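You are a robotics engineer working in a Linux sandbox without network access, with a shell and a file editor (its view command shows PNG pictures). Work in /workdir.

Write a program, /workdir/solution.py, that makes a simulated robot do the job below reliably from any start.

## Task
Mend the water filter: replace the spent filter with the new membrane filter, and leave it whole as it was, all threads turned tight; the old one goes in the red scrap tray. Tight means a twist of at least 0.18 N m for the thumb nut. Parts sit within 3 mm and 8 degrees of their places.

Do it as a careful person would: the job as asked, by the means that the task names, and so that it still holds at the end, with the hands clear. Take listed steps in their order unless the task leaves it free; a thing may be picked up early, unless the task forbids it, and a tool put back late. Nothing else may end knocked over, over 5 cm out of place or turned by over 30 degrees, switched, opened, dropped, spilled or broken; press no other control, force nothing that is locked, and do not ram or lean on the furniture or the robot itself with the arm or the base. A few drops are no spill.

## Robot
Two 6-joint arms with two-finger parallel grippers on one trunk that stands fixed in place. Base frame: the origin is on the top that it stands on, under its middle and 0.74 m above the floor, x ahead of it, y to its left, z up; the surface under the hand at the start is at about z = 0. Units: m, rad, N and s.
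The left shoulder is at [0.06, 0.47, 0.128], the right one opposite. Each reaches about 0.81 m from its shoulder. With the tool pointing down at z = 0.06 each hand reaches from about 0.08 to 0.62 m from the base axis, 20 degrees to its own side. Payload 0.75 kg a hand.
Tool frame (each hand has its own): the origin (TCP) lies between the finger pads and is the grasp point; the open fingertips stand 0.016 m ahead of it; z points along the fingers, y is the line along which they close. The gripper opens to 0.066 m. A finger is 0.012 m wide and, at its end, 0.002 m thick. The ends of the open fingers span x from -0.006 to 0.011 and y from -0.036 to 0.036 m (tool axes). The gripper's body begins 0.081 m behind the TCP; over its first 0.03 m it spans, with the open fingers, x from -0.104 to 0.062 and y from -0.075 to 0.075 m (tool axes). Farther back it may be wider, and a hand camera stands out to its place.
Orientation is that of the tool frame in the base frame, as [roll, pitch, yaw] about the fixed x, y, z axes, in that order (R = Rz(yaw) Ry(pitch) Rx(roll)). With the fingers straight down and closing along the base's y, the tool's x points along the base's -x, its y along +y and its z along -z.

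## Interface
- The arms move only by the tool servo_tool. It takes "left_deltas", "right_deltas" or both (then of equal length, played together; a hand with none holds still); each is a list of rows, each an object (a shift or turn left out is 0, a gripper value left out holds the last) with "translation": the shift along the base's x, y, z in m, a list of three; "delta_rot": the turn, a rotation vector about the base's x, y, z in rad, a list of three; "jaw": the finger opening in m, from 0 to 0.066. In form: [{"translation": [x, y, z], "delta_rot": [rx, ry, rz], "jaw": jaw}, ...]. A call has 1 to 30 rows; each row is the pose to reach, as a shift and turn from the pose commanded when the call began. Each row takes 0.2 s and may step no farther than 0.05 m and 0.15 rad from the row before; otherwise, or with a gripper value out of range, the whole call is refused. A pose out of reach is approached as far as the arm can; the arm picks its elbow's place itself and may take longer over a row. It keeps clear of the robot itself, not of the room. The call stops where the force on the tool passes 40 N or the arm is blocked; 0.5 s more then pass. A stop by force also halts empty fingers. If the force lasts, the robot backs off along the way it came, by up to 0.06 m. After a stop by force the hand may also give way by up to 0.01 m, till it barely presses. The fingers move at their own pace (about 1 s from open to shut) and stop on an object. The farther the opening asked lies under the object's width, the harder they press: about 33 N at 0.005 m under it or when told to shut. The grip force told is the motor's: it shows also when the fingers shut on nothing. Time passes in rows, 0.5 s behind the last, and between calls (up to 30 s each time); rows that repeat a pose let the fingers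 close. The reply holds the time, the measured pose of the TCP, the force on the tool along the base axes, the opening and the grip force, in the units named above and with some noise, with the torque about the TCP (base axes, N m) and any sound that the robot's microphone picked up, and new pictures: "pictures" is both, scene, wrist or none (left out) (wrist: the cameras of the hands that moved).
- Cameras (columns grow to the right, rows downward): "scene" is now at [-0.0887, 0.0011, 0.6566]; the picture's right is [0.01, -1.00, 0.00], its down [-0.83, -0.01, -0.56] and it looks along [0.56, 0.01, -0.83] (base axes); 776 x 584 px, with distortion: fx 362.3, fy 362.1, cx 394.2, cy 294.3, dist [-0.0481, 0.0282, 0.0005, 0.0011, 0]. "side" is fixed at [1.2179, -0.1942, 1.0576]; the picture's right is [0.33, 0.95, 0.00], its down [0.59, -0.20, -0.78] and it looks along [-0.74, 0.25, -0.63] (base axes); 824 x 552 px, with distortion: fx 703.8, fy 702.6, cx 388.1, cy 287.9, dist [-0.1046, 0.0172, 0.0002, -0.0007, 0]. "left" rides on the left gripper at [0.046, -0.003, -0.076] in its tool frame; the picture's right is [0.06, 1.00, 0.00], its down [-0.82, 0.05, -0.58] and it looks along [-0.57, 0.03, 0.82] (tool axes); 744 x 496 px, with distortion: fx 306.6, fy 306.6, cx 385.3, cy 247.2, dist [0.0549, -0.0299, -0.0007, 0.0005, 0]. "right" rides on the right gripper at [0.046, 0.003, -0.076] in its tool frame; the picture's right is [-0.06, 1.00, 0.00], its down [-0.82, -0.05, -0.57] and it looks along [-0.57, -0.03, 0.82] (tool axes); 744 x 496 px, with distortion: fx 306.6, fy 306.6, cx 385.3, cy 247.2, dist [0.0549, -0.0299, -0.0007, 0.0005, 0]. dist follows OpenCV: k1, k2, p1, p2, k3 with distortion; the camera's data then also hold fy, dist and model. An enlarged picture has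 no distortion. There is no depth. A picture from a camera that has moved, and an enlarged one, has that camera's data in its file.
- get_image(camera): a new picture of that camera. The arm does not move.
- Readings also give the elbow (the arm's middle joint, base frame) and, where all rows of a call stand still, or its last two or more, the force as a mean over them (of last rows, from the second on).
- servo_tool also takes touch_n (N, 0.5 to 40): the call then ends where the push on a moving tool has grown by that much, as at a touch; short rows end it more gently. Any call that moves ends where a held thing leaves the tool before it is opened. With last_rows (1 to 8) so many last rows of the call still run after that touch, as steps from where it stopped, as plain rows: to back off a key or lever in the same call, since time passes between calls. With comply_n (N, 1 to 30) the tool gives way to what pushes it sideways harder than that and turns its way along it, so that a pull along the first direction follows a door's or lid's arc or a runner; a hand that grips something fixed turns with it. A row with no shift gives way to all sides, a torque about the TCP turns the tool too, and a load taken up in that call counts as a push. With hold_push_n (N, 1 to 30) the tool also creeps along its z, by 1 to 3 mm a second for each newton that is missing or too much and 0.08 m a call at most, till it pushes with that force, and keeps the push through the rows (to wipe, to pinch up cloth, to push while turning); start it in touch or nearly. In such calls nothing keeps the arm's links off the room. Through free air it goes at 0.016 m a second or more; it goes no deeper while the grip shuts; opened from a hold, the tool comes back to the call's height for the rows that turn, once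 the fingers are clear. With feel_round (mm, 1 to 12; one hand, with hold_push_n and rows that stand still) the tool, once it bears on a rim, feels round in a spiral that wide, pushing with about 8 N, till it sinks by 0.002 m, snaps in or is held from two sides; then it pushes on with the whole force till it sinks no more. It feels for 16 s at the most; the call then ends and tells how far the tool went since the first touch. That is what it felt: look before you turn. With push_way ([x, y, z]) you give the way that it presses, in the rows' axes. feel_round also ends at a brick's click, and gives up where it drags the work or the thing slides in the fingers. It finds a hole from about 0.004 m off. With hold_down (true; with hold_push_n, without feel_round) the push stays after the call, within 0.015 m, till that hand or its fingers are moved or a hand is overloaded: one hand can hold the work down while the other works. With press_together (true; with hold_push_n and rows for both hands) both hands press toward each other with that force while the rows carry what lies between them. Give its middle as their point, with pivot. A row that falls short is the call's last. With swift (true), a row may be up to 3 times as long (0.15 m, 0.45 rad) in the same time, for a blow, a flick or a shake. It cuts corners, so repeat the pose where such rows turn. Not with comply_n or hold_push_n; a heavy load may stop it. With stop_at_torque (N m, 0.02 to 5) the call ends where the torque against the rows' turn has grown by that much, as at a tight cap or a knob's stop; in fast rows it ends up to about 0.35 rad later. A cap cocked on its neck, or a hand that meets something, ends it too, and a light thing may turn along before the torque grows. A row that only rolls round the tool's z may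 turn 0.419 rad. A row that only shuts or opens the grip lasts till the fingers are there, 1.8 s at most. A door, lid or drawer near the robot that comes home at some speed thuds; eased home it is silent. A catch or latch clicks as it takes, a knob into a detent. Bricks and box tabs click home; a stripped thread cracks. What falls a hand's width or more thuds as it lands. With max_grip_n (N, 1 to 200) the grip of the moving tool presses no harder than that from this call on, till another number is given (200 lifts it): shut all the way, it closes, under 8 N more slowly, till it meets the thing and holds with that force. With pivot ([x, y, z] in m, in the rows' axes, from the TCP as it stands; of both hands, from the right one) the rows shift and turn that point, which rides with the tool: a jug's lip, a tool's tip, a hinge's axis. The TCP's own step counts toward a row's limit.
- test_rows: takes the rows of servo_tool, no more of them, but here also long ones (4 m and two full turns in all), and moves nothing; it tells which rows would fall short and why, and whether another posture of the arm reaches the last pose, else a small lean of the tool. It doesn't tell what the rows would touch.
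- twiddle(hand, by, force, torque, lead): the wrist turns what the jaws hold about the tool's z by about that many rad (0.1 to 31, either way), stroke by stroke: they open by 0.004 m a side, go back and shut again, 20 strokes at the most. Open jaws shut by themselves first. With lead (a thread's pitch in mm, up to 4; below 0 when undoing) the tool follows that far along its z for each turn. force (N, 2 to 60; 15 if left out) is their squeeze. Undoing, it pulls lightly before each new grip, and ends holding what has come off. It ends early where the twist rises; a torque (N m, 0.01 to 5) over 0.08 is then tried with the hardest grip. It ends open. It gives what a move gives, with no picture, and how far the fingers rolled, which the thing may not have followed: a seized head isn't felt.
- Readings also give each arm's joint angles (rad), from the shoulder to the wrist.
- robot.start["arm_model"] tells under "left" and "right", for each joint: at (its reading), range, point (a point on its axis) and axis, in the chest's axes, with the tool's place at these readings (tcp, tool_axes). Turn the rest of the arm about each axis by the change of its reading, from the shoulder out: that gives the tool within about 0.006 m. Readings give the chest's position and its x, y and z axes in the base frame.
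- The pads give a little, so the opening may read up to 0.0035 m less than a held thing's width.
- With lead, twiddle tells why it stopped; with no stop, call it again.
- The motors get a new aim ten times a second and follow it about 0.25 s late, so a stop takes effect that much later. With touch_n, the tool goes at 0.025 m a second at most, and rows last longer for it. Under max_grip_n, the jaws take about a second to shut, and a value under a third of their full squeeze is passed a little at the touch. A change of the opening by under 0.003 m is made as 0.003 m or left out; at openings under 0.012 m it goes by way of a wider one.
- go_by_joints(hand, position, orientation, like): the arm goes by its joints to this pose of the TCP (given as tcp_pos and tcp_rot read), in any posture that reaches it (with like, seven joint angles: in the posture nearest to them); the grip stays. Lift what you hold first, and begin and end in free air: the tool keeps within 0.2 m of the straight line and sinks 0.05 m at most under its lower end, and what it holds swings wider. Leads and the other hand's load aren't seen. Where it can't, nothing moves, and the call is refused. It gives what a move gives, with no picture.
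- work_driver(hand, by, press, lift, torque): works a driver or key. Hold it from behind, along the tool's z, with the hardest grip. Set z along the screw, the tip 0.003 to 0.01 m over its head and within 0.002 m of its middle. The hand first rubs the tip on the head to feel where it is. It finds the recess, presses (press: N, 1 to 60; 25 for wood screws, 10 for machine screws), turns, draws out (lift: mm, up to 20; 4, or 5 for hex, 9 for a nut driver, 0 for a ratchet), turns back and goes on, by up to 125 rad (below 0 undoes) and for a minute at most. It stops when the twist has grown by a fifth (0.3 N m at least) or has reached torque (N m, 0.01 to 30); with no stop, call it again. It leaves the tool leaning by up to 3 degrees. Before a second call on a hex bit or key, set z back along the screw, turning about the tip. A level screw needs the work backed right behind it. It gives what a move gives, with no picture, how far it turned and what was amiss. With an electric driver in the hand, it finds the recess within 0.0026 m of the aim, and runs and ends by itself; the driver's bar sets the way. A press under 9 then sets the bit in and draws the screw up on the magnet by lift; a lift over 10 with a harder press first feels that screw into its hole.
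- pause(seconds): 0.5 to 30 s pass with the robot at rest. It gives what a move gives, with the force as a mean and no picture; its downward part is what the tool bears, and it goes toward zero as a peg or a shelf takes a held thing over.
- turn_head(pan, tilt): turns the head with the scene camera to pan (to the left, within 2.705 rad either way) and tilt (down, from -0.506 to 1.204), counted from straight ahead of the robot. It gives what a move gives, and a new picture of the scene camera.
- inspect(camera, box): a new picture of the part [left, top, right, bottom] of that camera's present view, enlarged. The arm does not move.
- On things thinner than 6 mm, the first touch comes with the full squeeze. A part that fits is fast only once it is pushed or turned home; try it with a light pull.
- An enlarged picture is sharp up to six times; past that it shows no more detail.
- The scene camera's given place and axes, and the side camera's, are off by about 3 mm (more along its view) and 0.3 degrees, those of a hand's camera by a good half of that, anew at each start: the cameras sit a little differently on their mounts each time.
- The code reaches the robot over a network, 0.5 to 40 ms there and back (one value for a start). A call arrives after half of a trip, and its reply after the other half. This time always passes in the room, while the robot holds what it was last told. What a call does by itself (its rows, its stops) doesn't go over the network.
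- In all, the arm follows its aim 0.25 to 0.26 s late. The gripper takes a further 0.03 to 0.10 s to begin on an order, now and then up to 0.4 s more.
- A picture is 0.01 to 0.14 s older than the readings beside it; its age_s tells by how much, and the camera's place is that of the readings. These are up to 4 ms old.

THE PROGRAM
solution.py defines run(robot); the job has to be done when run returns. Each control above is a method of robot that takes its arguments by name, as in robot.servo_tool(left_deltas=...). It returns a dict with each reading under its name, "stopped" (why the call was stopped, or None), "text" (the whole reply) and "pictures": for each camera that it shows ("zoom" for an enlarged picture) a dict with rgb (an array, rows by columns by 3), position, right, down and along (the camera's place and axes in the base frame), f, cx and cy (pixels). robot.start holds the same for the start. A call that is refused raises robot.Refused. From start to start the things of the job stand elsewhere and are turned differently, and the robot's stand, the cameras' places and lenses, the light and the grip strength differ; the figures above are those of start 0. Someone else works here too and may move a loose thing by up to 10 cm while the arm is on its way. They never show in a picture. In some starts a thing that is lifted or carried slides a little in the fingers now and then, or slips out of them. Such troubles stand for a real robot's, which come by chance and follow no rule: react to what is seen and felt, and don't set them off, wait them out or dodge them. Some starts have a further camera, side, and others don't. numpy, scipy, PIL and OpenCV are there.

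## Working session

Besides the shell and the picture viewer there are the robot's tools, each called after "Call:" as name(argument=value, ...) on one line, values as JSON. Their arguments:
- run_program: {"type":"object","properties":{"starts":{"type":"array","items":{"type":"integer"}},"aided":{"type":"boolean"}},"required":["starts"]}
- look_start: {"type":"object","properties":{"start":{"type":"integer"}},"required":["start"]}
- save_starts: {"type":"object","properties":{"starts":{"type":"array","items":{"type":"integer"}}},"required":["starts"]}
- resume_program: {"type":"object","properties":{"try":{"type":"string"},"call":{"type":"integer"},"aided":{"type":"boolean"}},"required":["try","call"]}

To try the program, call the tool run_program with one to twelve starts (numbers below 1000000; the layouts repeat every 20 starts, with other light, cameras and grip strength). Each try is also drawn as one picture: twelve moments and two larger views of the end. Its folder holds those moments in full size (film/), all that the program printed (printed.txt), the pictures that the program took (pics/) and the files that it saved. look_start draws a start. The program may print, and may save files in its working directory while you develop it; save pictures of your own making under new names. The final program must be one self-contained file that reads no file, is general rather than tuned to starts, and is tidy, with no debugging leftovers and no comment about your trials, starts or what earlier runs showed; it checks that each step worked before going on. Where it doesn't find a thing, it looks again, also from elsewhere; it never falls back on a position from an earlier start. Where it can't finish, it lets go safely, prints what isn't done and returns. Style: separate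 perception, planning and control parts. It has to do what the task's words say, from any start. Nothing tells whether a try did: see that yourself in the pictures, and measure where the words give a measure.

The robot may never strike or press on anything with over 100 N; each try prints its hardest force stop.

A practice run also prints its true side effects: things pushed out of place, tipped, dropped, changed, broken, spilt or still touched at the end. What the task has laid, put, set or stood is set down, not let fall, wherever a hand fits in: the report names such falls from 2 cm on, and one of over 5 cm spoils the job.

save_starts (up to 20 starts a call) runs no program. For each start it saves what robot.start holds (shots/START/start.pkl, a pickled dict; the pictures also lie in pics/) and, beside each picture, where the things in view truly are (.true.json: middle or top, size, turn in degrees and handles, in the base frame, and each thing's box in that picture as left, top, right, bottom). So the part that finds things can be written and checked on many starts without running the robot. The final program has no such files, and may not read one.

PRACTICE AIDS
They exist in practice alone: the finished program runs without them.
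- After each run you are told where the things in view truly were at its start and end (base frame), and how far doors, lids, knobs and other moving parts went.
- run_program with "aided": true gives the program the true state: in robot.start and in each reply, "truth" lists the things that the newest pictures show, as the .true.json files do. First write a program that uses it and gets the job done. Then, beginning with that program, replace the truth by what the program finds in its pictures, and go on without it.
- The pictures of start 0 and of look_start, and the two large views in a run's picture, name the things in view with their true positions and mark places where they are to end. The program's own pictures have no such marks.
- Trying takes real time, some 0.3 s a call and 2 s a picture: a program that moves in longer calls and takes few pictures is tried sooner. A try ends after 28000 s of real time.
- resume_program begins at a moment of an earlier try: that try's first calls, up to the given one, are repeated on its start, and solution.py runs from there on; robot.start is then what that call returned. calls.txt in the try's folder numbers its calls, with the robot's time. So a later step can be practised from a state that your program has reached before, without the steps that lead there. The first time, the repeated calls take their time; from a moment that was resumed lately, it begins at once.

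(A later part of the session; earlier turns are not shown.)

Call:
run_program(starts=[20,21,22,23,24,25,26,27,28,31,36,37], aided=true)

```text
start 20: the program ran to its end; ended at 542 s after 396 calls; force stops 0; side effects: none; picture: runs/009_start20/film.png
truly, at the start (base frame, m): sediment filter middle [0.32, 0.09, 0.098], turned -90.0 degrees; carbon filter middle [0.32, 0.027, 0.098], turned -90.0 degrees; new membrane filter middle [0.31, -0.265, 0.084], turned -90.0 degrees; polishing filter middle [0.32, -0.099, 0.098], turned -90.0 degrees; clamp bar middle [0.32, -0.005, 0.153], turned -90.0 degrees; thumb nut middle [0.32, 0.145, 0.166], turned -90.0 degrees; pipe link middle [0.32, 0.058, 0.175], turned -90.0 degrees; thumb nut middle [0.32, -0.155, 0.166], turned -90.0 degrees; pipe link middle [0.32, -0.068, 0.175], turned -90.0 degrees; spent filter middle [0.32, -0.036, 0.098], turned -90.0 degrees; filter scrap top [0.31, 0.263, 0.013], turned -90.0 degrees; filter rack middle [0.32, -0.005, 0.093], turned -90.0 degrees; red scrap tray middle [0.31, 0.263, 0.027], turned -90.0 degrees; blue kit board middle [0.31, -0.005, 0.012], turned -90.0 degrees; filter leaflet middle [0.583, 0.344, 0.133], turned -91.0 degrees
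truly, at the end (base frame, m): sediment filter middle [0.32, 0.09, 0.098], turned -90.0 degrees; carbon filter middle [0.32, 0.027, 0.098], turned -90.0 degrees; new membrane filter middle [0.319, -0.037, 0.098], turned -89.0 degrees; polishing filter middle [0.319, -0.099, 0.098], turned -90.0 degrees; clamp bar middle [0.201, -0.033, 0.014], turned -90.0 degrees; thumb nut middle [0.347, 0.407, 0.009], turned -45.0 degrees; pipe link middle [0.109, 0.194, 0.017], turned -91.0 degrees; thumb nut middle [0.349, -0.415, 0.009], turned -147.0 degrees; pipe link middle [0.189, -0.265, 0.026], turned -90.0 degrees; spent filter middle [0.307, 0.264, 0.088], turned -30.0 degrees; filter scrap top [0.31, 0.263, 0.013], turned -90.0 degrees; red scrap tray middle [0.31, 0.263, 0.027], turned -90.0 degrees; filter leaflet middle [0.583, 0.344, 0.133], turned -91.0 degrees
While trying to put the spent filter in the scrap tray: the left hand cannot reach [ 0.319 -0.042  0.22 ].
While trying to put the clamp bar back: the clamp bar does not go home.
While trying to put the clamp bar back: the right hand has no free way to [ 0.318 -0.006  0.219].
While trying to put the clamp bar back: the right hand has no free way to [ 0.318 -0.006  0.219].
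While trying to put the clamp bar back: the right hand has no free way to [ 0.318 -0.006  0.219].
While trying to put the clamp bar back: the right hand has no free way to [ 0.318 -0.006  0.219].
FAILED 8 put the clamp bar back
calls 396 clock 542.2 real 2667

start 21: the program ran to its end; ended at 958 s after 706 calls; force stops 0; side effects: none; picture: runs/009_start21/film.png
truly, at the start (base frame, m): sediment filter middle [0.27, 0.09, 0.098], turned -90.0 degrees; carbon filter middle [0.27, 0.027, 0.098], turned -90.0 degrees; new membrane filter middle [0.26, -0.265, 0.084], turned -90.0 degrees; polishing filter middle [0.27, -0.099, 0.098], turned -90.0 degrees; clamp bar middle [0.27, -0.005, 0.153], turned -90.0 degrees; thumb nut middle [0.27, 0.145, 0.166], turned -90.0 degrees; pipe link middle [0.27, 0.058, 0.175], turned -90.0 degrees; thumb nut middle [0.27, -0.155, 0.166], turned -90.0 degrees; pipe link middle [0.27, -0.068, 0.175], turned -90.0 degrees; spent filter middle [0.27, -0.036, 0.098], turned -90.0 degrees; filter scrap top [0.26, 0.263, 0.013], turned -90.0 degrees; filter rack middle [0.27, -0.005, 0.093], turned -90.0 degrees; red scrap tray middle [0.26, 0.263, 0.027], turned -90.0 degrees; blue kit board middle [0.26, -0.005, 0.012], turned -90.0 degrees; filter leaflet middle [0.535, 0.318, 0.133], turned -91.0 degrees
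truly, at the end (base frame, m): sediment filter middle [0.273, 0.09, 0.098], turned -90.0 degrees; carbon filter middle [0.273, 0.027, 0.098], turned -90.0 degrees; new membrane filter middle [0.272, -0.037, 0.098], turned -88.0 degrees; polishing filter middle [0.272, -0.099, 0.098], turned -90.0 degrees; clamp bar middle [0.273, -0.006, 0.153], turned -90.0 degrees; thumb nut middle [0.274, 0.145, 0.166], turned -85.0 degrees; pipe link middle [0.273, 0.058, 0.175], turned -90.0 degrees; thumb nut middle [0.272, -0.155, 0.166], turned 159.0 degrees; pipe link middle [0.272, -0.068, 0.175], turned -90.0 degrees; spent filter middle [0.259, 0.266, 0.088], turned -90.0 degrees; filter scrap top [0.26, 0.263, 0.013], turned -90.0 degrees; red scrap tray middle [0.26, 0.263, 0.027], turned -90.0 degrees; filter leaflet middle [0.535, 0.318, 0.133], turned -91.0 degrees
The right thumb nut is tight: 0.37 N m.
While trying to put the left thumb nut on: the left thumb nut is not seen in its place.
The left thumb nut is tight: 0.52 N m.
calls 706 clock 957.6 real 4559

start 22: the program ran to its end; ended at 472 s after 333 calls; force stops 0; side effects: none; picture: runs/009_start22/film.png
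truly, at the start (base frame, m): sediment filter middle [0.32, 0.09, 0.098], turned -90.0 degrees; carbon filter middle [0.32, 0.027, 0.098], turned -90.0 degrees; new membrane filter middle [0.31, -0.265, 0.084], turned -90.0 degrees; polishing filter middle [0.32, -0.099, 0.098], turned -90.0 degrees; clamp bar middle [0.32, -0.005, 0.153], turned -90.0 degrees; thumb nut middle [0.32, 0.145, 0.166], turned -90.0 degrees; pipe link middle [0.32, 0.058, 0.175], turned -90.0 degrees; thumb nut middle [0.32, -0.155, 0.166], turned -90.0 degrees; pipe link middle [0.32, -0.068, 0.175], turned -90.0 degrees; spent filter middle [0.32, -0.036, 0.098], turned -90.0 degrees; filter scrap top [0.31, 0.263, 0.013], turned -90.0 degrees; filter rack middle [0.32, -0.005, 0.093], turned -90.0 degrees; blue kit board middle [0.31, -0.005, 0.012], turned -90.0 degrees; red scrap tray middle [0.31, 0.263, 0.027], turned -90.0 degrees; filter leaflet middle [0.565, 0.325, 0.133], turned -90.0 degrees
truly, at the end (base frame, m): sediment filter middle [0.319, 0.09, 0.098], turned -90.0 degrees; carbon filter middle [0.319, 0.027, 0.098], turned -90.0 degrees; new membrane filter middle [0.23, -0.354, 0.032], turned -165.0 degrees; polishing filter middle [0.319, -0.1, 0.098], turned -90.0 degrees; clamp bar middle [0.191, -0.037, 0.014], turned -90.0 degrees; thumb nut middle [0.346, 0.406, 0.009], turned -44.0 degrees; pipe link middle [0.109, 0.2, 0.017], turned -90.0 degrees; thumb nut middle [0.354, -0.418, 0.009], turned -162.0 degrees; pipe link middle [0.184, -0.268, 0.026], turned -104.0 degrees; spent filter middle [0.301, 0.257, 0.088], turned -29.0 degrees; filter scrap top [0.31, 0.263, 0.013], turned -90.0 degrees; red scrap tray middle [0.31, 0.263, 0.027], turned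 -90.0 degrees; filter leaflet middle [0.565, 0.325, 0.133], turned -90.0 degrees
While trying to put the spent filter in the scrap tray: the left hand has no free way to [0.306 0.265 0.206].
While trying to put the spent filter in the scrap tray: the left hand has no free way to [0.24 0.37 0.3 ].
While trying to put the new filter in: the new filter is not seen in its place.
While trying to put the new filter in: the new filter lies on its side.
While trying to put the new filter in: the new filter lies on its side.
While trying to put the new filter in: the new filter lies on its side.
While trying to put the new filter in: the new filter lies on its side.
FAILED 7 put the new filter in
calls 333 clock 472.0 real 2355

start 23: the program ran to its end; ended at 1146 s after 877 calls; force stops 5, the hardest at 41 N; side effects: none; picture: runs/009_start23/film.png
truly, at the start (base frame, m): sediment filter middle [0.32, 0.09, 0.098], turned -90.0 degrees; carbon filter middle [0.32, 0.027, 0.098], turned -90.0 degrees; new membrane filter middle [0.31, -0.265, 0.084], turned -90.0 degrees; polishing filter middle [0.32, -0.099, 0.098], turned -90.0 degrees; clamp bar middle [0.32, -0.005, 0.153], turned -90.0 degrees; thumb nut middle [0.32, 0.145, 0.166], turned -90.0 degrees; pipe link middle [0.32, 0.058, 0.175], turned -90.0 degrees; thumb nut middle [0.32, -0.155, 0.166], turned -90.0 degrees; pipe link middle [0.32, -0.068, 0.175], turned -90.0 degrees; spent filter middle [0.32, -0.036, 0.098], turned -90.0 degrees; filter scrap top [0.31, 0.263, 0.013], turned -90.0 degrees; filter rack middle [0.32, -0.005, 0.093], turned -90.0 degrees; blue kit board middle [0.31, -0.005, 0.012], turned -90.0 degrees; red scrap tray middle [0.31, 0.263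, 0.027], turned -90.0 degrees; filter leaflet middle [0.576, 0.331, 0.133], turned -92.0 degrees
truly, at the end (base frame, m): sediment filter middle [0.316, 0.091, 0.098], turned -89.0 degrees; carbon filter middle [0.318, 0.028, 0.098], turned -89.0 degrees; new membrane filter middle [0.319, -0.036, 0.098], turned -89.0 degrees; polishing filter middle [0.32, -0.098, 0.098], turned -89.0 degrees; clamp bar middle [0.319, -0.004, 0.153], turned -89.0 degrees; thumb nut middle [0.316, 0.146, 0.166], turned -80.0 degrees; pipe link middle [0.317, 0.059, 0.175], turned -89.0 degrees; thumb nut middle [0.321, -0.154, 0.166], turned 179.0 degrees; pipe link middle [0.319, -0.067, 0.175], turned -89.0 degrees; spent filter middle [0.307, 0.263, 0.088], turned -30.0 degrees; filter scrap top [0.31, 0.263, 0.013], turned -90.0 degrees; red scrap tray middle [0.31, 0.263, 0.027], turned -90.0 degrees; filter leaflet middle [0.576, 0.331, 0.133], turned -92.0 degrees
While trying to put the spent filter in the scrap tray: the left hand has no free way to [0.308 0.259 0.209].
While trying to put the spent filter in the scrap tray: the left hand has no free way to [0.24 0.37 0.3 ].
While trying to put the spent filter in the scrap tray: the left hand has no free way to [0.24 0.37 0.3 ].
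While trying to put the spent filter in the scrap tray: the scrap tray is not seen in its place.
The right thumb nut is tight: 0.27 N m.
The left thumb nut is tight: 0.30 N m.
While trying to push the left pipe link on: the left arm was stopped in row 3 (left hand): the force on the tool passed its limit at 40 N (the readings are from after the stop); the commanded pose is now the measured one.
While trying to push the left pipe link on: the left arm was stopped in row 3 (left hand): the force on the tool passed its limit at 40 N (the readings are from after the stop); the commanded pose is now the measured one.
While trying to push the right pipe link on: the right arm was stopped in row 3 (right hand): the force on the tool passed its limit at 40 N (the readings are from after the stop); the commanded pose is now the measured one.
While trying to push the right pipe link on: the right arm was stopped in row 3 (right hand): the force on the tool passed its limit at 41 N (the readings are from after the stop); the commanded pose is now the measured one.
While trying to push the right pipe link on: the right arm was stopped in row 3 (right hand): the force on the tool passed its limit at 40 N (the readings are from after the stop); the commanded pose is now the measured one.
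calls 877 clock 1146.0 real 5484

start 24: the program ran to its end; ended at 1003 s after 772 calls; force stops 1, the hardest at 40 N; side effects: none; picture: runs/009_start24/film.png
truly, at the start (base frame, m): sediment filter middle [0.32, 0.04, 0.098], turned -90.0 degrees; carbon filter middle [0.32, -0.023, 0.098], turned -90.0 degrees; new membrane filter middle [0.31, -0.315, 0.084], turned -90.0 degrees; polishing filter middle [0.32, -0.149, 0.098], turned -90.0 degrees; clamp bar middle [0.32, -0.055, 0.153], turned -90.0 degrees; thumb nut middle [0.32, 0.095, 0.166], turned -90.0 degrees; pipe link middle [0.32, 0.008, 0.175], turned -90.0 degrees; thumb nut middle [0.32, -0.205, 0.166], turned -90.0 degrees; pipe link middle [0.32, -0.118, 0.175], turned -90.0 degrees; spent filter middle [0.32, -0.086, 0.098], turned -90.0 degrees; filter scrap top [0.31, 0.213, 0.013], turned -90.0 degrees; filter rack middle [0.32, -0.055, 0.093], turned -90.0 degrees; red scrap tray middle [0.31, 0.213, 0.027], turned -90.0 degrees; blue kit board middle [0.31, -0.055, 0.012], turned -90.0 degrees; filter leaflet middle [0.575, 0.299, 0.133], turned -88.0 degrees
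truly, at the end (base frame, m): sediment filter middle [0.32, 0.04, 0.098], turned -90.0 degrees; carbon filter middle [0.32, -0.023, 0.098], turned -90.0 degrees; new membrane filter middle [0.319, -0.087, 0.098], turned -90.0 degrees; polishing filter middle [0.319, -0.149, 0.098], turned -90.0 degrees; clamp bar middle [0.32, -0.054, 0.153], turned -90.0 degrees; thumb nut middle [0.32, 0.095, 0.166], turned -76.0 degrees; pipe link middle [0.32, 0.008, 0.175], turned -90.0 degrees; thumb nut middle [0.32, -0.205, 0.166], turned -170.0 degrees; pipe link middle [0.32, -0.118, 0.175], turned -90.0 degrees; spent filter middle [0.31, 0.216, 0.088], turned -90.0 degrees; filter scrap top [0.31, 0.213, 0.013], turned -90.0 degrees; red scrap tray middle [0.31, 0.213, 0.027], turned -90.0 degrees; filter leaflet middle [0.575, 0.299, 0.133], turned -88.0 degrees; filter rack middle [0.32, -0.055, 0.093], turned -90.0 degrees; blue kit board middle [0.31, -0.055, 0.012], turned -90.0 degrees
While trying to put the clamp bar back: the clamp bar does not go home.
The right thumb nut is tight: 0.35 N m.
The left thumb nut is tight: 0.18 N m.
While trying to push the left pipe link on: the left arm was stopped in row 3 (left hand): the force on the tool passed its limit at 40 N (the readings are from after the stop); the commanded pose is now the measured one.
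calls 772 clock 1003.2 real 4724

start 25: the program ran to its end; ended at 919 s after 689 calls; force stops 1, the hardest at 40 N; side effects: none; picture: runs/009_start25/film.png
truly, at the start (base frame, m): sediment filter middle [0.32, 0.09, 0.098], turned -90.0 degrees; carbon filter middle [0.32, 0.027, 0.098], turned -90.0 degrees; new membrane filter middle [0.31, -0.265, 0.084], turned -90.0 degrees; polishing filter middle [0.32, -0.099, 0.098], turned -90.0 degrees; clamp bar middle [0.32, -0.005, 0.153], turned -90.0 degrees; thumb nut middle [0.32, 0.145, 0.166], turned -90.0 degrees; pipe link middle [0.32, 0.058, 0.175], turned -90.0 degrees; thumb nut middle [0.32, -0.155, 0.166], turned -90.0 degrees; pipe link middle [0.32, -0.068, 0.175], turned -90.0 degrees; spent filter middle [0.32, -0.036, 0.098], turned -90.0 degrees; filter scrap top [0.31, 0.263, 0.013], turned -90.0 degrees; filter rack middle [0.32, -0.005, 0.093], turned -90.0 degrees; blue kit board middle [0.31, -0.005, 0.012], turned -90.0 degrees; red scrap tray middle [0.31, 0.263, 0.027], turned -90.0 degrees; filter leaflet middle [0.574, 0.324, 0.133], turned -92.0 degrees
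truly, at the end (base frame, m): sediment filter middle [0.323, 0.085, 0.098], turned -91.0 degrees; carbon filter middle [0.321, 0.022, 0.098], turned -91.0 degrees; new membrane filter middle [0.32, -0.041, 0.098], turned -90.0 degrees; polishing filter middle [0.318, -0.104, 0.098], turned -91.0 degrees; clamp bar middle [0.32, -0.009, 0.153], turned -91.0 degrees; thumb nut middle [0.324, 0.14, 0.166], turned -79.0 degrees; pipe link middle [0.322, 0.053, 0.175], turned -92.0 degrees; thumb nut middle [0.316, -0.16, 0.166], turned 177.0 degrees; pipe link middle [0.235, -0.187, 0.026], turned -114.0 degrees; spent filter middle [0.31, 0.265, 0.088], turned -91.0 degrees; filter scrap top [0.311, 0.263, 0.013], turned -90.0 degrees; red scrap tray middle [0.311, 0.263, 0.027], turned -90.0 degrees; filter leaflet middle [0.574, 0.324, 0.133], turned -92.0 degrees
While trying to lift the clamp bar off: the right hand cannot reach [ 0.323 -0.002  0.221].
While trying to lift the clamp bar off: the right arm was stopped in row 3 (right hand): the force on the tool passed its limit at 40 N (the readings are from after the stop); the commanded pose is now the measured one.
The right thumb nut is tight: 0.28 N m.
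The left thumb nut is tight: 0.22 N m.
While trying to push the right pipe link on: the right pipe link is not seen in its place.
While trying to push the right pipe link on: the right hand has no grip on the right pipe link.
While trying to push the right pipe link on: the right hand has no grip on the right pipe link.
While trying to push the right pipe link on: the right hand has no grip on the right pipe link.
While trying to push the right pipe link on: the right hand has no grip on the right pipe link.
FAILED 14 push the right pipe link on
calls 689 clock 916.5 real 4491

start 26: the program ran to its end; ended at 522 s after 373 calls; force stops 0; side effects: none; picture: runs/009_start26/film.png
truly, at the start (base frame, m): sediment filter middle [0.32, 0.09, 0.098], turned -90.0 degrees; carbon filter middle [0.32, 0.027, 0.098], turned -90.0 degrees; new membrane filter middle [0.31, -0.265, 0.084], turned -90.0 degrees; polishing filter middle [0.32, -0.099, 0.098], turned -90.0 degrees; clamp bar middle [0.32, -0.005, 0.153], turned -90.0 degrees; thumb nut middle [0.32, 0.145, 0.166], turned -90.0 degrees; pipe link middle [0.32, 0.058, 0.175], turned -90.0 degrees; thumb nut middle [0.32, -0.155, 0.166], turned -90.0 degrees; pipe link middle [0.32, -0.068, 0.175], turned -90.0 degrees; spent filter middle [0.32, -0.036, 0.098], turned -90.0 degrees; filter scrap top [0.31, 0.263, 0.013], turned -90.0 degrees; filter rack middle [0.32, -0.005, 0.093], turned -90.0 degrees; red scrap tray middle [0.31, 0.263, 0.027], turned -90.0 degrees; blue kit board middle [0.31, -0.005, 0.012], turned -90.0 degrees; filter leaflet middle [0.575, 0.345, 0.133], turned -93.0 degrees
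truly, at the end (base frame, m): sediment filter middle [0.319, 0.09, 0.098], turned -90.0 degrees; carbon filter middle [0.319, 0.027, 0.098], turned -90.0 degrees; new membrane filter middle [0.318, -0.037, 0.098], turned -90.0 degrees; polishing filter middle [0.319, -0.099, 0.098], turned -90.0 degrees; clamp bar middle [0.2, -0.035, 0.014], turned -90.0 degrees; thumb nut middle [0.346, 0.405, 0.009], turned -44.0 degrees; pipe link middle [0.109, 0.196, 0.017], turned -90.0 degrees; thumb nut middle [0.348, -0.416, 0.009], turned -149.0 degrees; pipe link middle [0.188, -0.266, 0.026], turned -90.0 degrees; spent filter middle [0.308, 0.265, 0.088], turned -90.0 degrees; filter scrap top [0.31, 0.263, 0.013], turned -90.0 degrees; red scrap tray middle [0.31, 0.263, 0.027], turned -90.0 degrees; filter leaflet middle [0.575, 0.345, 0.133], turned -93.0 degrees
While trying to put the clamp bar back: the clamp bar does not go home.
While trying to put the clamp bar back: the right hand has no free way to [ 0.318 -0.002  0.218].
While trying to put the clamp bar back: the right hand has no free way to [ 0.318 -0.001  0.218].
While trying to put the clamp bar back: the right hand has no free way to [ 0.318 -0.001  0.218].
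While trying to put the clamp bar back: the right hand has no free way to [ 0.318 -0.001  0.218].
FAILED 8 put the clamp bar back
calls 373 clock 522.0 real 2538

start 27: the program ran to its end; ended at 523 s after 369 calls; force stops 0; side effects: none; picture: runs/009_start27/film.png
truly, at the start (base frame, m): sediment filter middle [0.32, 0.09, 0.098], turned -90.0 degrees; carbon filter middle [0.32, 0.027, 0.098], turned -90.0 degrees; new membrane filter middle [0.31, -0.265, 0.084], turned -90.0 degrees; polishing filter middle [0.32, -0.099, 0.098], turned -90.0 degrees; clamp bar middle [0.32, -0.005, 0.153], turned -90.0 degrees; thumb nut middle [0.32, 0.145, 0.166], turned -90.0 degrees; pipe link middle [0.32, 0.058, 0.175], turned -90.0 degrees; thumb nut middle [0.32, -0.155, 0.166], turned -90.0 degrees; pipe link middle [0.32, -0.068, 0.175], turned -90.0 degrees; spent filter middle [0.32, -0.036, 0.098], turned -90.0 degrees; filter scrap top [0.31, 0.263, 0.013], turned -90.0 degrees; filter rack middle [0.32, -0.005, 0.093], turned -90.0 degrees; blue kit board middle [0.31, -0.005, 0.012], turned -90.0 degrees; red scrap tray middle [0.31, 0.263, 0.027], turned -90.0 degrees; filter leaflet middle [0.568, 0.344, 0.133], turned -91.0 degrees
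truly, at the end (base frame, m): sediment filter middle [0.319, 0.09, 0.098], turned -90.0 degrees; carbon filter middle [0.319, 0.027, 0.098], turned -90.0 degrees; new membrane filter middle [0.318, -0.037, 0.098], turned -89.0 degrees; polishing filter middle [0.319, -0.099, 0.098], turned -90.0 degrees; clamp bar middle [0.199, -0.035, 0.014], turned -90.0 degrees; thumb nut middle [0.347, 0.406, 0.009], turned -44.0 degrees; pipe link middle [0.109, 0.196, 0.017], turned -90.0 degrees; thumb nut middle [0.349, -0.415, 0.009], turned -150.0 degrees; pipe link middle [0.185, -0.267, 0.026], turned -90.0 degrees; spent filter middle [0.308, 0.266, 0.088], turned -91.0 degrees; filter scrap top [0.31, 0.263, 0.013], turned -90.0 degrees; red scrap tray middle [0.31, 0.263, 0.027], turned -90.0 degrees; filter leaflet middle [0.568, 0.344, 0.133], turned -91.0 degrees
While trying to put the clamp bar back: the clamp bar does not go home.
While trying to put the clamp bar back: the right hand has no free way to [ 0.317 -0.003  0.218].
While trying to put the clamp bar back: the right hand has no free way to [ 0.317 -0.003  0.218].
While trying to put the clamp bar back: the right hand has no free way to [ 0.317 -0.004  0.218].
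While trying to put the clamp bar back: the right hand has no free way to [ 0.317 -0.003  0.218].
FAILED 8 put the clamp bar back
calls 369 clock 523.3 real 2583

start 28: the program ran to its end; ended at 964 s after 726 calls; force stops 0; side effects: none; picture: runs/009_start28/film.png
truly, at the start (base frame, m): sediment filter middle [0.32, 0.09, 0.098], turned -90.0 degrees; carbon filter middle [0.32, 0.027, 0.098], turned -90.0 degrees; new membrane filter middle [0.358, -0.29, 0.084], turned -23.0 degrees; polishing filter middle [0.32, -0.099, 0.098], turned -90.0 degrees; clamp bar middle [0.32, -0.005, 0.153], turned -90.0 degrees; thumb nut middle [0.32, 0.145, 0.166], turned -90.0 degrees; pipe link middle [0.32, 0.058, 0.175], turned -90.0 degrees; thumb nut middle [0.32, -0.155, 0.166], turned -90.0 degrees; pipe link middle [0.32, -0.068, 0.175], turned -90.0 degrees; spent filter middle [0.32, -0.036, 0.098], turned -90.0 degrees; filter scrap top [0.31, 0.263, 0.013], turned -90.0 degrees; filter rack middle [0.32, -0.005, 0.093], turned -90.0 degrees; blue kit board middle [0.31, -0.005, 0.012], turned -90.0 degrees; red scrap tray middle [0.31, 0.263, 0.027], turned -90.0 degrees; filter leaflet middle [0.581, 0.314, 0.133], turned -90.0 degrees
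truly, at the end (base frame, m): sediment filter middle [0.32, 0.089, 0.098], turned -90.0 degrees; carbon filter middle [0.32, 0.026, 0.098], turned -90.0 degrees; new membrane filter middle [0.319, -0.037, 0.098], turned -90.0 degrees; polishing filter middle [0.32, -0.1, 0.098], turned -90.0 degrees; clamp bar middle [0.319, -0.006, 0.153], turned -90.0 degrees; thumb nut middle [0.32, 0.145, 0.166], turned -66.0 degrees; pipe link middle [0.32, 0.058, 0.175], turned -89.0 degrees; thumb nut middle [0.32, -0.155, 0.166], turned 173.0 degrees; pipe link middle [0.32, -0.068, 0.175], turned -90.0 degrees; spent filter middle [0.31, 0.266, 0.088], turned -90.0 degrees; filter scrap top [0.31, 0.263, 0.013], turned -90.0 degrees; red scrap tray middle [0.31, 0.263, 0.027], turned -90.0 degrees; filter leaflet middle [0.581, 0.314, 0.133], turned -90.0 degrees
The right thumb nut is tight: 0.51 N m.
The left thumb nut is tight: 0.35 N m.
calls 726 clock 963.6 real 4731

start 31: the program ran to its end; ended at 983 s after 739 calls; force stops 2, the hardest at 40 N; side effects: none; picture: runs/009_start31/film.png
truly, at the start (base frame, m): sediment filter middle [0.27, 0.09, 0.098], turned -90.0 degrees; carbon filter middle [0.27, 0.027, 0.098], turned -90.0 degrees; new membrane filter middle [0.301, -0.22, 0.084], turned -17.0 degrees; polishing filter middle [0.27, -0.099, 0.098], turned -90.0 degrees; clamp bar middle [0.27, -0.005, 0.153], turned -90.0 degrees; thumb nut middle [0.27, 0.145, 0.166], turned -90.0 degrees; pipe link middle [0.27, 0.058, 0.175], turned -90.0 degrees; thumb nut middle [0.27, -0.155, 0.166], turned -90.0 degrees; pipe link middle [0.27, -0.068, 0.175], turned -90.0 degrees; spent filter middle [0.27, -0.036, 0.098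], turned -90.0 degrees; filter scrap top [0.26, 0.263, 0.013], turned -90.0 degrees; filter rack middle [0.27, -0.005, 0.093], turned -90.0 degrees; red scrap tray middle [0.26, 0.263, 0.027], turned -90.0 degrees; blue kit board middle [0.26, -0.005, 0.012], turned -90.0 degrees; filter leaflet middle [0.521, 0.328, 0.133], turned -90.0 degrees
truly, at the end (base frame, m): sediment filter middle [0.271, 0.089, 0.098], turned -91.0 degrees; carbon filter middle [0.271, 0.026, 0.098], turned -91.0 degrees; new membrane filter middle [0.27, -0.037, 0.098], turned -91.0 degrees; polishing filter middle [0.27, -0.099, 0.098], turned -91.0 degrees; clamp bar middle [0.271, -0.004, 0.153], turned -91.0 degrees; thumb nut middle [0.272, 0.145, 0.166], turned -75.0 degrees; pipe link middle [0.271, 0.058, 0.175], turned -91.0 degrees; thumb nut middle [0.269, -0.155, 0.166], turned 162.0 degrees; pipe link middle [0.27, -0.068, 0.175], turned -90.0 degrees; spent filter middle [0.259, 0.263, 0.088], turned -90.0 degrees; filter scrap top [0.26, 0.263, 0.013], turned -90.0 degrees; red scrap tray middle [0.26, 0.263, 0.027], turned -90.0 degrees; filter leaflet middle [0.521, 0.328, 0.133], turned -90.0 degrees
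The right thumb nut is tight: 0.35 N m.
The left thumb nut is tight: 0.37 N m.
While trying to push the left pipe link on: the left arm was stopped in row 3 (left hand): the force on the tool passed its limit at 40 N (the readings are from after the stop); the commanded pose is now the measured one.
While trying to push the right pipe link on: the right arm was stopped in row 3 (right hand): the force on the tool passed its limit at 40 N (the readings are from after the stop); the commanded pose is now the measured one.
calls 739 clock 983.5 real 4758

start 36: the program ran to its end; ended at 967 s after 714 calls; force stops 0; side effects: none; picture: runs/009_start36/film.png
truly, at the start (base frame, m): sediment filter middle [0.32, 0.09, 0.098], turned -90.0 degrees; carbon filter middle [0.32, 0.027, 0.098], turned -90.0 degrees; new membrane filter middle [0.348, -0.227, 0.084], turned -24.0 degrees; polishing filter middle [0.32, -0.099, 0.098], turned -90.0 degrees; clamp bar middle [0.32, -0.005, 0.153], turned -90.0 degrees; thumb nut middle [0.32, 0.145, 0.166], turned -90.0 degrees; pipe link middle [0.32, 0.058, 0.175], turned -90.0 degrees; thumb nut middle [0.32, -0.155, 0.166], turned -90.0 degrees; pipe link middle [0.32, -0.068, 0.175], turned -90.0 degrees; spent filter middle [0.32, -0.036, 0.098], turned -90.0 degrees; filter scrap top [0.31, 0.263, 0.013], turned -90.0 degrees; filter rack middle [0.32, -0.005, 0.093], turned -90.0 degrees; blue kit board middle [0.31, -0.005, 0.012], turned -90.0 degrees; red scrap tray middle [0.31, 0.263, 0.027], turned -90.0 degrees; filter leaflet middle [0.581, 0.331, 0.133], turned -90.0 degrees
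truly, at the end (base frame, m): sediment filter middle [0.321, 0.089, 0.098], turned -91.0 degrees; carbon filter middle [0.32, 0.026, 0.098], turned -91.0 degrees; new membrane filter middle [0.318, -0.036, 0.098], turned -91.0 degrees; polishing filter middle [0.318, -0.1, 0.098], turned -91.0 degrees; clamp bar middle [0.32, -0.005, 0.153], turned -90.0 degrees; thumb nut middle [0.321, 0.145, 0.166], turned -81.0 degrees; pipe link middle [0.32, 0.058, 0.175], turned -90.0 degrees; thumb nut middle [0.318, -0.155, 0.166], turned 180.0 degrees; pipe link middle [0.319, -0.068, 0.175], turned -90.0 degrees; spent filter middle [0.311, 0.265, 0.088], turned -91.0 degrees; filter scrap top [0.311, 0.263, 0.013], turned -90.0 degrees; red scrap tray middle [0.311, 0.263, 0.027], turned -90.0 degrees; filter leaflet middle [0.581, 0.331, 0.133], turned -90.0 degrees
The right thumb nut is tight: 0.22 N m.
The left thumb nut is tight: 0.23 N m.
calls 714 clock 966.5 real 4604

start 37: the program ran to its end; ended at 542 s after 388 calls; force stops 0; side effects: none; picture: runs/009_start37/film.png
truly, at the start (base frame, m): sediment filter middle [0.32, 0.09, 0.098], turned -90.0 degrees; carbon filter middle [0.32, 0.027, 0.098], turned -90.0 degrees; new membrane filter middle [0.354, -0.233, 0.084], turned 38.0 degrees; polishing filter middle [0.32, -0.099, 0.098], turned -90.0 degrees; clamp bar middle [0.32, -0.005, 0.153], turned -90.0 degrees; thumb nut middle [0.32, 0.145, 0.166], turned -90.0 degrees; pipe link middle [0.32, 0.058, 0.175], turned -90.0 degrees; thumb nut middle [0.32, -0.155, 0.166], turned -90.0 degrees; pipe link middle [0.32, -0.068, 0.175], turned -90.0 degrees; spent filter middle [0.32, -0.036, 0.098], turned -90.0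 degrees; filter scrap top [0.31, 0.263, 0.013], turned -90.0 degrees; filter rack middle [0.32, -0.005, 0.093], turned -90.0 degrees; blue kit board middle [0.31, -0.005, 0.012], turned -90.0 degrees; red scrap tray middle [0.31, 0.263, 0.027], turned -90.0 degrees; filter leaflet middle [0.58, 0.315, 0.133], turned -89.0 degrees
truly, at the end (base frame, m): sediment filter middle [0.319, 0.09, 0.098], turned -90.0 degrees; carbon filter middle [0.319, 0.027, 0.098], turned -90.0 degrees; new membrane filter middle [0.319, -0.037, 0.098], turned -91.0 degrees; polishing filter middle [0.319, -0.099, 0.098], turned -90.0 degrees; clamp bar middle [0.19, -0.037, 0.014], turned -90.0 degrees; thumb nut middle [0.345, 0.403, 0.009], turned -43.0 degrees; pipe link middle [0.108, 0.188, 0.017], turned -90.0 degrees; thumb nut middle [0.35, -0.415, 0.009], turned -162.0 degrees; pipe link middle [0.188, -0.265, 0.026], turned -90.0 degrees; spent filter middle [0.311, 0.266, 0.088], turned -91.0 degrees; filter scrap top [0.31, 0.263, 0.013], turned -90.0 degrees; red scrap tray middle [0.31, 0.263, 0.027], turned -90.0 degrees; filter leaflet middle [0.58, 0.315, 0.133], turned -89.0 degrees
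While trying to put the clamp bar back: the clamp bar does not go home.
While trying to put the clamp bar back: the right hand has no free way to [0.321 0.001 0.219].
While trying to put the clamp bar back: the right hand has no free way to [0.322 0.001 0.219].
While trying to put the clamp bar back: the right hand has no free way to [0.322 0.001 0.219].
While trying to put the clamp bar back: the right hand has no free way to [0.322 0.001 0.219].
FAILED 8 put the clamp bar back
calls 388 clock 541.5 real 2597
```

```bash
cd /workdir; for s in 20 27; do echo "--- $s"; sed -n '/===== 8/,/PRINT/p' runs/009_start$s/trace.txt | cut -c1-190 | sed -n '9,$p' | grep -v settle | tail -24; done
```

```text
--- 20
#337 t468 r look True 0.99/265 corr [-0.2 0.1 -0.3][0.0 0.0 -0.0] | clamp bar err[-0.2 0.5 0.4] z197.8 tilt 0.3/0 yaw -0.3/0 0.97/423; hold [0.1 -0.1 0.1][-0.0 -0.0 -0.0]
#338 t470 r move [-0.2 1.0 200.9] miss [-0.2 0.5 -1.9][0.1 0.2 0.0]
#339 t470 r look True 0.95/268 corr [0.0 0.0 0.1][0.0 0.0 -0.0] | clamp bar err[-0.3 0.8 -0.3] z182.1 tilt 0.3/0 yaw -0.1/0 0.95/412; hold [0.1 -0.1 -0.1][0.1 0.0 -0.1]
#345 t476 r push -3.0 moved [0.4 0.6 -4.3][-0.3 0.1 -0.0] [0.1 0.5 195.1] F [0.2 0.2 5.6] w 0.0375
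#346 t477 r push -3.0 moved [-0.0 -0.0 -0.0][0.0 -0.1 -0.0] [0.1 0.4 195.1] F [-4.7 -8.6  1.4] w 0.0375
#347 t478 r push -4.5 moved [-0.0 -0.0 -0.0][-0.1 0.0 0.0] [0.1 0.4 195.1] F [ 7.  14.3 22. ] w 0.0375
#347 t478    MISSED [0.1 -1.9 28.1][-0.7 0.2 -0.1]
#348 t479 r move [-0.5 1.1 203.4] miss [0.2 0.5 -4.5][-0.9 0.4 0.1]
#349 t479 r look True 0.97/265 corr [0.0 -0.1 -0.1][-0.0 -0.0 -0.0] | clamp bar err[0.4 1.1 0.1] z184.5 tilt 1.2/1 yaw -0.2/0 0.94/409; hold [0.1 -0.1 -0.2][0.2 -0.2 -0.0]
#352 t482 r push -3.0 moved [0.4 0.8 -8.9][-0.9 0.5 -0.2] [0.1 2.1 189.0] F [ -9.6 -16.5  -7.1] w 0.0375
#353 t483 r move [-0.1 2.5 181.4] miss [0.2 -0.6 -1.4][-0.1 0.1 0.0]
#354 t484 r move [-0.2 2.5 181.5] miss [0.3 -0.5 -9.1][-1.0 0.5 0.1]
#355 t485 r push -3.0 moved [0.1 0.1 -0.0][-0.2 -0.1 -0.0] [-0.2 2.6 181.4] F [-10.3 -19.7  -0.9] w 0.0375
#356 t486 r push -5.0 moved [0.0 0.2 0.0][-0.0 0.0 0.0] [-0.1 2.8 181.4] F [-4.  -6.  11.6] w 0.0375
#357 t487 r push -8.0 moved [-0.0 -0.0 -0.0][-0.1 -0.0 0.0] [-0.1 2.7 181.4] F [ -6.8 -11.8  11.9] w 0.0375
#358 t489 r push -3.0 moved [0.0 0.1 -0.0][-0.0 -0.1 -0.0] [-0.1 2.8 181.4] F [ -8.8 -16.5  -0.4] w 0.0375
#359 t490 r push -5.0 moved [-0.0 -0.0 -0.0][-0.1 -0.0 0.0] [-0.1 2.8 181.4] F [-4.3 -9.2  9. ] w 0.0375
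#360 t491 r push -8.0 moved [-0.1 0.1 -0.1][-0.1 -0.2 0.0] [-0.2 2.9 181.3] F [ 3.7  7.  23.3] w 0.0375
#361 t491 r look True 0.96/328 corr [0.1 -0.2 0.2][0.1 0.0 -0.1] | clamp bar err[-0.2 0.7 0.4] z162.8 tilt 5.4/5 yaw -0.5/-1 0.97/406; hold [-0.4 -0.1 -0.2][0.3 -5.1 0.1]
#362 t492 r move [1.5 2.5 198.2] miss [-0.7 -0.3 0.9][0.0 0.0 0.1]
#363 t494 r move [2.5 3.1 216.6] miss [-1.7 -0.9 0.1][0.1 0.1 0.1]
#364 t496 r move [2.1 3.8 233.5] miss [-1.3 -1.6 0.8][-0.0 -0.0 -0.2]
#365 t496 r look True 1.00/253 corr [-0.1 -0.2 -0.3][-0.1 0.0 -0.1] | clamp bar err[-0.1 1.0 0.0] z214.5 tilt 6.2/6 yaw -0.5/-1 0.95/434; hold [-0.3 -0.1 -0.2][0.3 -6.0 0.2]
#365 t496 PRINT While trying to put the clamp bar back: the clamp bar does not go home.
--- 27
#322 t457 r grip (0,) moved [-0.1 0.0 0.1][0.0 0.1 -0.0] w 0.0377
#323 t459 r move [-118.9 -34.0 74.9] miss [0.4 0.9 4.1][0.5 -0.1 -0.3]
#324 t459 r look True 0.76/298 corr [0.1 -0.1 0.0][0.0 -0.0 -0.0] | clamp bar err[-0.1 -0.5 0.1] z57.5 tilt 0.6/0 yaw 0.6/0 0.94/409; hold [-0.2 0.1 0.3][-0.4 -0.2 0.1]
#325 t463 r go [1.0 0.1 213.7] miss [-1.1 0.8 4.7][0.7 -0.2 -0.2] q [ 1.05  0.67  0.61  0.02  1.79 -0.52] lean 4
#326 t463 r look True 0.97/265 corr [-0.3 0.1 -0.1][0.0 0.1 -0.1] | clamp bar err[-0.6 0.3 -0.1] z196.4 tilt 0.8/1 yaw 0.4/0 0.92/395; hold [-0.2 -0.0 0.1][-0.1 -0.2 0.0]
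#327 t464 r move [0.2 -0.6 196.8] miss [-0.5 0.9 0.4][0.3 0.3 0.0]
#328 t464 r look True 0.93/272 corr [-0.0 0.0 0.1][0.0 0.0 -0.0] | clamp bar err[-0.1 0.8 0.2] z179.6 tilt 0.5/0 yaw 0.2/0 0.89/388; hold [-0.2 -0.1 0.2][0.1 -0.1 -0.0]
#331 t468 r push -3.0 moved [0.4 0.5 -7.0][-0.8 0.4 -0.2] [0.3 0.9 189.5] F [ -8.3 -14.2  -4.6] w 0.0377
#332 t469 r push -3.0 moved [-0.3 0.9 -6.4][-0.6 0.4 0.1] [0.0 1.8 183.1] F [-4.1 -6.6 -1.9] w 0.0377
#333 t470 r move [0.2 1.4 179.9] miss [-0.3 0.0 -5.7][-0.2 0.2 0.1]
#334 t471 r push -3.0 moved [0.1 -0.0 -0.1][0.0 0.0 0.0] [0.3 1.4 179.8] F [-7.2 -9.4  3.3] w 0.0375
#335 t472 r push -5.0 moved [-0.0 0.1 -0.0][0.0 -0.0 0.0] [0.3 1.4 179.8] F [ 6.1 10.8 20.5] w 0.0375
#336 t473 r push -8.0 moved [0.0 0.0 -0.0][-0.1 0.0 0.0] [0.3 1.5 179.8] F [-3.4 -7.3 14.8] w 0.0377
#337 t474 r push -3.0 moved [0.1 0.1 -0.1][-0.3 0.2 0.0] [0.4 1.6 179.7] F [-0.5  0.   9.3] w 0.0375
#338 t475 r push -5.0 moved [-0.0 -0.1 -0.0][-0.1 -0.0 0.0] [0.4 1.5 179.7] F [-5.6 -9.4  7.9] w 0.0375
#339 t476 r push -8.0 moved [-0.1 0.0 0.0][0.1 -0.2 0.0] [0.3 1.6 179.7] F [ 9.1 15.2 25.6] w 0.0377
#340 t476 r look True 0.90/314 corr [-0.0 -0.1 0.1][-0.0 0.0 -0.0] | clamp bar err[-0.1 0.7 0.3] z162.8 tilt 5.3/5 yaw -0.2/0 0.90/371; hold [-0.6 0.1 -0.0][-0.1 -5.7 0.3]
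#341 t478 r move [0.3 1.6 194.8] miss [0.4 -0.3 2.6][0.2 -0.3 -0.1]
#342 t480 r move [1.1 1.8 214.4] miss [-0.4 -0.5 0.6][0.2 -0.1 -0.2]
#343 t481 r move [0.8 0.8 231.2] miss [-0.1 0.5 1.5][0.3 -0.0 -0.5]
#344 t481 r look True 0.98/246 corr [-0.2 0.0 -0.0][0.0 0.1 -0.0] | clamp bar err[-0.2 0.0 -0.2] z214.3 tilt 5.2/5 yaw 0.2/0 0.86/394; hold [-0.4 0.1 -0.2][-0.1 -5.8 0.3]
#344 t481 PRINT While trying to put the clamp bar back: the clamp bar does not go home.
```

```bash
cd /workdir && sed -n '/===== 13/,/===== 14/p' runs/009_start28/trace.txt | cut -c1-200 | tail -26; echo; sed -n '/===== 13/,/PRINT/p' runs/009_start23/trace.txt | cut -c1-200 | tail -16; grep -h '!!' runs/009*/trace.txt | cut -d' ' -f8- | cut -c1-100 | sort | uniq -c
```

```text
#664 t887 l settle [-0.4 0.5 -0.0][-0.0 -0.0 -0.1] -> [-0.4 0.5 -0.0][-0.0 -0.0 -0.1]
#666 t889 l grip (0,) moved [0.5 -0.5 0.1][-0.2 -0.1 0.5] w 0.0115
#667 t891 l move [-152.4 188.6 78.3] miss [0.6 -0.1 2.8][0.1 -0.1 -0.0]
#668 t891 l look True 0.78/201 corr [-0.2 0.1 0.0][-0.1 0.0 0.0] | left pipe link err[-1.3 0.5 -0.9] z51.1 tilt 0.4/1 yaw 0.7/1 0.91/102; hold [-0.2 -0.2 0.2][0.3 0.2 -0.5]
#669 t895 l go [0.2 59.5 221.9] miss [-0.4 0.2 2.4][-0.0 -0.1 -0.3] q [ 1.    0.5   0.87  0.01  1.78 -0.53] lean 1
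#670 t895 l look True 0.89/354 corr [0.7 -0.4 -0.3][-0.0 0.2 0.1] | white filter err[-0.3 -0.9 -0.5] z23.0 tilt 0.1/0 yaw 0.3/0 1.00/21; blue filter err[0.6 -1.2 -0.5] z23.0 tilt 0.0/0 yaw 0.3/0 0.50/
#671 t897 l move [-1.3 61.3 200.7] miss [0.2 -0.8 2.7][-0.2 -0.1 -0.2]
#672 t897 l look True 0.92/416 corr [-0.0 -0.1 0.1][-0.0 0.1 0.0] | white filter err[-0.5 -0.9 -0.5] z23.0 tilt 0.1/0 yaw 0.2/0 1.00/30; blue filter err[0.3 -1.2 -0.5] z23.0 tilt 0.0/0 yaw 0.2/0 1.00/
#673 t898 l settle [0.2 -0.8 2.5][0.1 -0.1 -0.3] -> [-0.3 0.4 -0.8][0.7 0.2 0.0]
#674 t899 l push -3.0 moved [-0.0 0.1 -8.4][1.0 0.7 -0.0] [-0.6 60.5 195.7] F [-6.8 11.3 -2.5] w 0.0115
#675 t900 l push -3.0 moved [0.2 -0.5 -5.4][0.5 0.4 -0.0] [-0.4 60.0 190.3] F [-2.2  4.7  1.2] w 0.0115
#676 t901 l push -3.0 moved [0.4 -0.3 -3.2][0.3 0.1 -0.0] [-0.0 59.6 187.1] F [-9.  13.8 -1.8] w 0.0115
#677 t902 l push -3.0 moved [0.1 -0.1 -0.1][0.0 -0.0 -0.0] [0.1 59.5 187.0] F [-4.7  6.3  6.1] w 0.0115
#678 t904 l push -6.0 moved [0.1 -0.1 -1.3][0.1 0.1 0.0] [0.2 59.4 185.7] F [-7.7 12.   6.4] w 0.0115
#679 t905      !! servo_tool None snap
#679 t905 l push -6.0 moved [-0.6 0.7 -0.6][0.6 0.3 -0.2] [-0.4 60.1 185.0] F [-10.1  17.1   6.3] w 0.0115
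#680 t906 l push -9.0 moved [-0.0 -0.0 -0.1][0.0 0.1 0.0] [-0.4 60.1 184.9] F [-3.4  7.3 16.2] w 0.0115
#681 t907 l push -12.0 moved [0.1 0.0 -0.1][0.3 0.1 -0.1] [-0.4 60.1 184.8] F [  7.5 -10.6  34.8] w 0.0115
#682 t908 l push -16.0 moved [-0.0 0.0 -0.0][0.3 0.2 0.0] [-0.4 60.2 184.8] F [-13.1  21.5  20.9] w 0.0115
#683 t909 l push -20.0 moved [-0.0 0.0 -0.1][0.3 0.2 0.0] [-0.4 60.2 184.7] F [-7.6 14.4 29.8] w 0.0115
#684 t909 l look True 0.91/432 corr [-0.1 -0.1 -0.2][-0.1 0.0 -0.0] | left pipe link err[-0.5 0.0 -0.6] z157.4 tilt 1.9/0 yaw 1.0/1 0.89/81; hold [-0.9 -0.1 0.2][0.0 -1.6 -1.0]
#686 t912 l grip (0.031,) moved [-0.6 0.5 0.2][0.3 0.2 -0.1] w 0.0315
#687 t913 l move [-1.4 60.4 230.2] miss [0.3 0.1 -0.5][-0.0 -0.1 0.1]
#688 t913 l look True 0.92/709 corr [-0.2 0.2 -0.4][-0.0 0.1 0.1] | left pipe link err[-0.5 -0.1 0.0] z158.0 tilt 0.0/0 yaw 0.8/1 0.87/118;
#689 t914 checkpoint 14
#689 t914 ===== 14 push the right pipe link on

#657 t874 l look True 0.92/379 corr [-0.2 -0.1 0.4][-0.1 0.1 -0.0] | white filter err[-0.2 -0.4 -0.5] z23.0 tilt 0.0/0 yaw 1.1/1 1.00/20; blue filter err[-0.0 -0.5 -0.5] z23.0 tilt 0.0/0 yaw 1.1/1 1.0
#658 t876 l move [-2.0 61.6 204.5] miss [0.5 0.2 -0.8][0.2 -0.0 0.2]
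#659 t876 l look True 0.85/381 corr [0.1 0.0 -0.3][0.0 -0.0 0.0] | white filter err[-0.2 -0.3 -0.5] z23.0 tilt 0.1/0 yaw 1.0/1 1.00/26; blue filter err[0.0 -0.5 -0.5] z23.0 tilt 0.0/0 yaw 1.0/1 0.00/0
#659 t876 l settle [0.5 0.2 -0.5][0.3 -0.0 0.2] -> [0.5 0.2 -0.5][0.3 -0.0 0.2]
#660 t877 l push -3.0 moved [0.3 -0.4 -4.6][0.5 0.2 -0.0] [-1.7 61.3 199.6] F [ 1.  -1.9  4.8] w 0.0117
#661 t878 l push -3.0 moved [0.1 -0.6 -4.6][0.4 0.3 0.0] [-1.6 60.7 195.0] F [-1.3  2.9  1.7] w 0.0117
#662 t879 l move [-1.8 61.5 187.5] miss [-0.0 -0.5 0.2][0.2 0.2 0.0]
#663 t880 l push -3.0 moved [-0.0 -0.0 -0.9][0.1 0.1 -0.0] [-1.9 61.5 186.6] F [ 1.1 -2.1 10. ] w 0.0117
#664 t881 l push -3.0 moved [0.2 -0.3 -0.1][-0.1 -0.1 -0.0] [-1.7 61.1 186.5] F [ 5.9 -8.1 17. ] w 0.0117
#665 t882 l push -6.0 moved [0.1 -0.1 -0.1][-0.0 -0.0 -0.0] [-1.6 61.1 186.4] F [-2.4  2.7 13.5] w 0.0117
#666 t884 l push -9.0 moved [-0.0 -0.0 -0.2][0.0 -0.0 -0.1] [-1.6 61.1 186.2] F [ 1.6 -1.4 20. ] w 0.0117
#667 t885      !! servo_tool None snap
#667 t885 l push -12.0 moved [0.0 0.2 -1.0][0.1 0.1 -0.0] [-1.6 61.3 185.2] F [ 5.4 -8.9 30.8] w 0.0117
#668 t886 l push -16.0 moved [0.0 0.1 -0.1][0.0 0.0 0.0] [-1.6 61.3 185.1] F [-4.   5.7 27.5] w 0.0117
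#669 t887      !! servo_tool stopped in row 3 (left hand): the force on the tool passed its limit at 40 N (the readings are from after the stop); the commanded pose is now the measured one None
#669 t887 PRINT While trying to push the left pipe link on: the left arm was stopped in row 3 (left hand): the force on the tool passed its limit at 40 N (the readings are from after the stop); the co
     33 !! servo_tool None pop
     22 !! servo_tool None snap
      4 !! servo_tool stopped in row 3 (left hand): the force on the tool passed its limit at 40 N (the read
      4 !! servo_tool stopped in row 3 (right hand): the force on the tool passed its limit at 40 N (the rea
      1 !! servo_tool stopped in row 3 (right hand): the force on the tool passed its limit at 41 N (the rea
```

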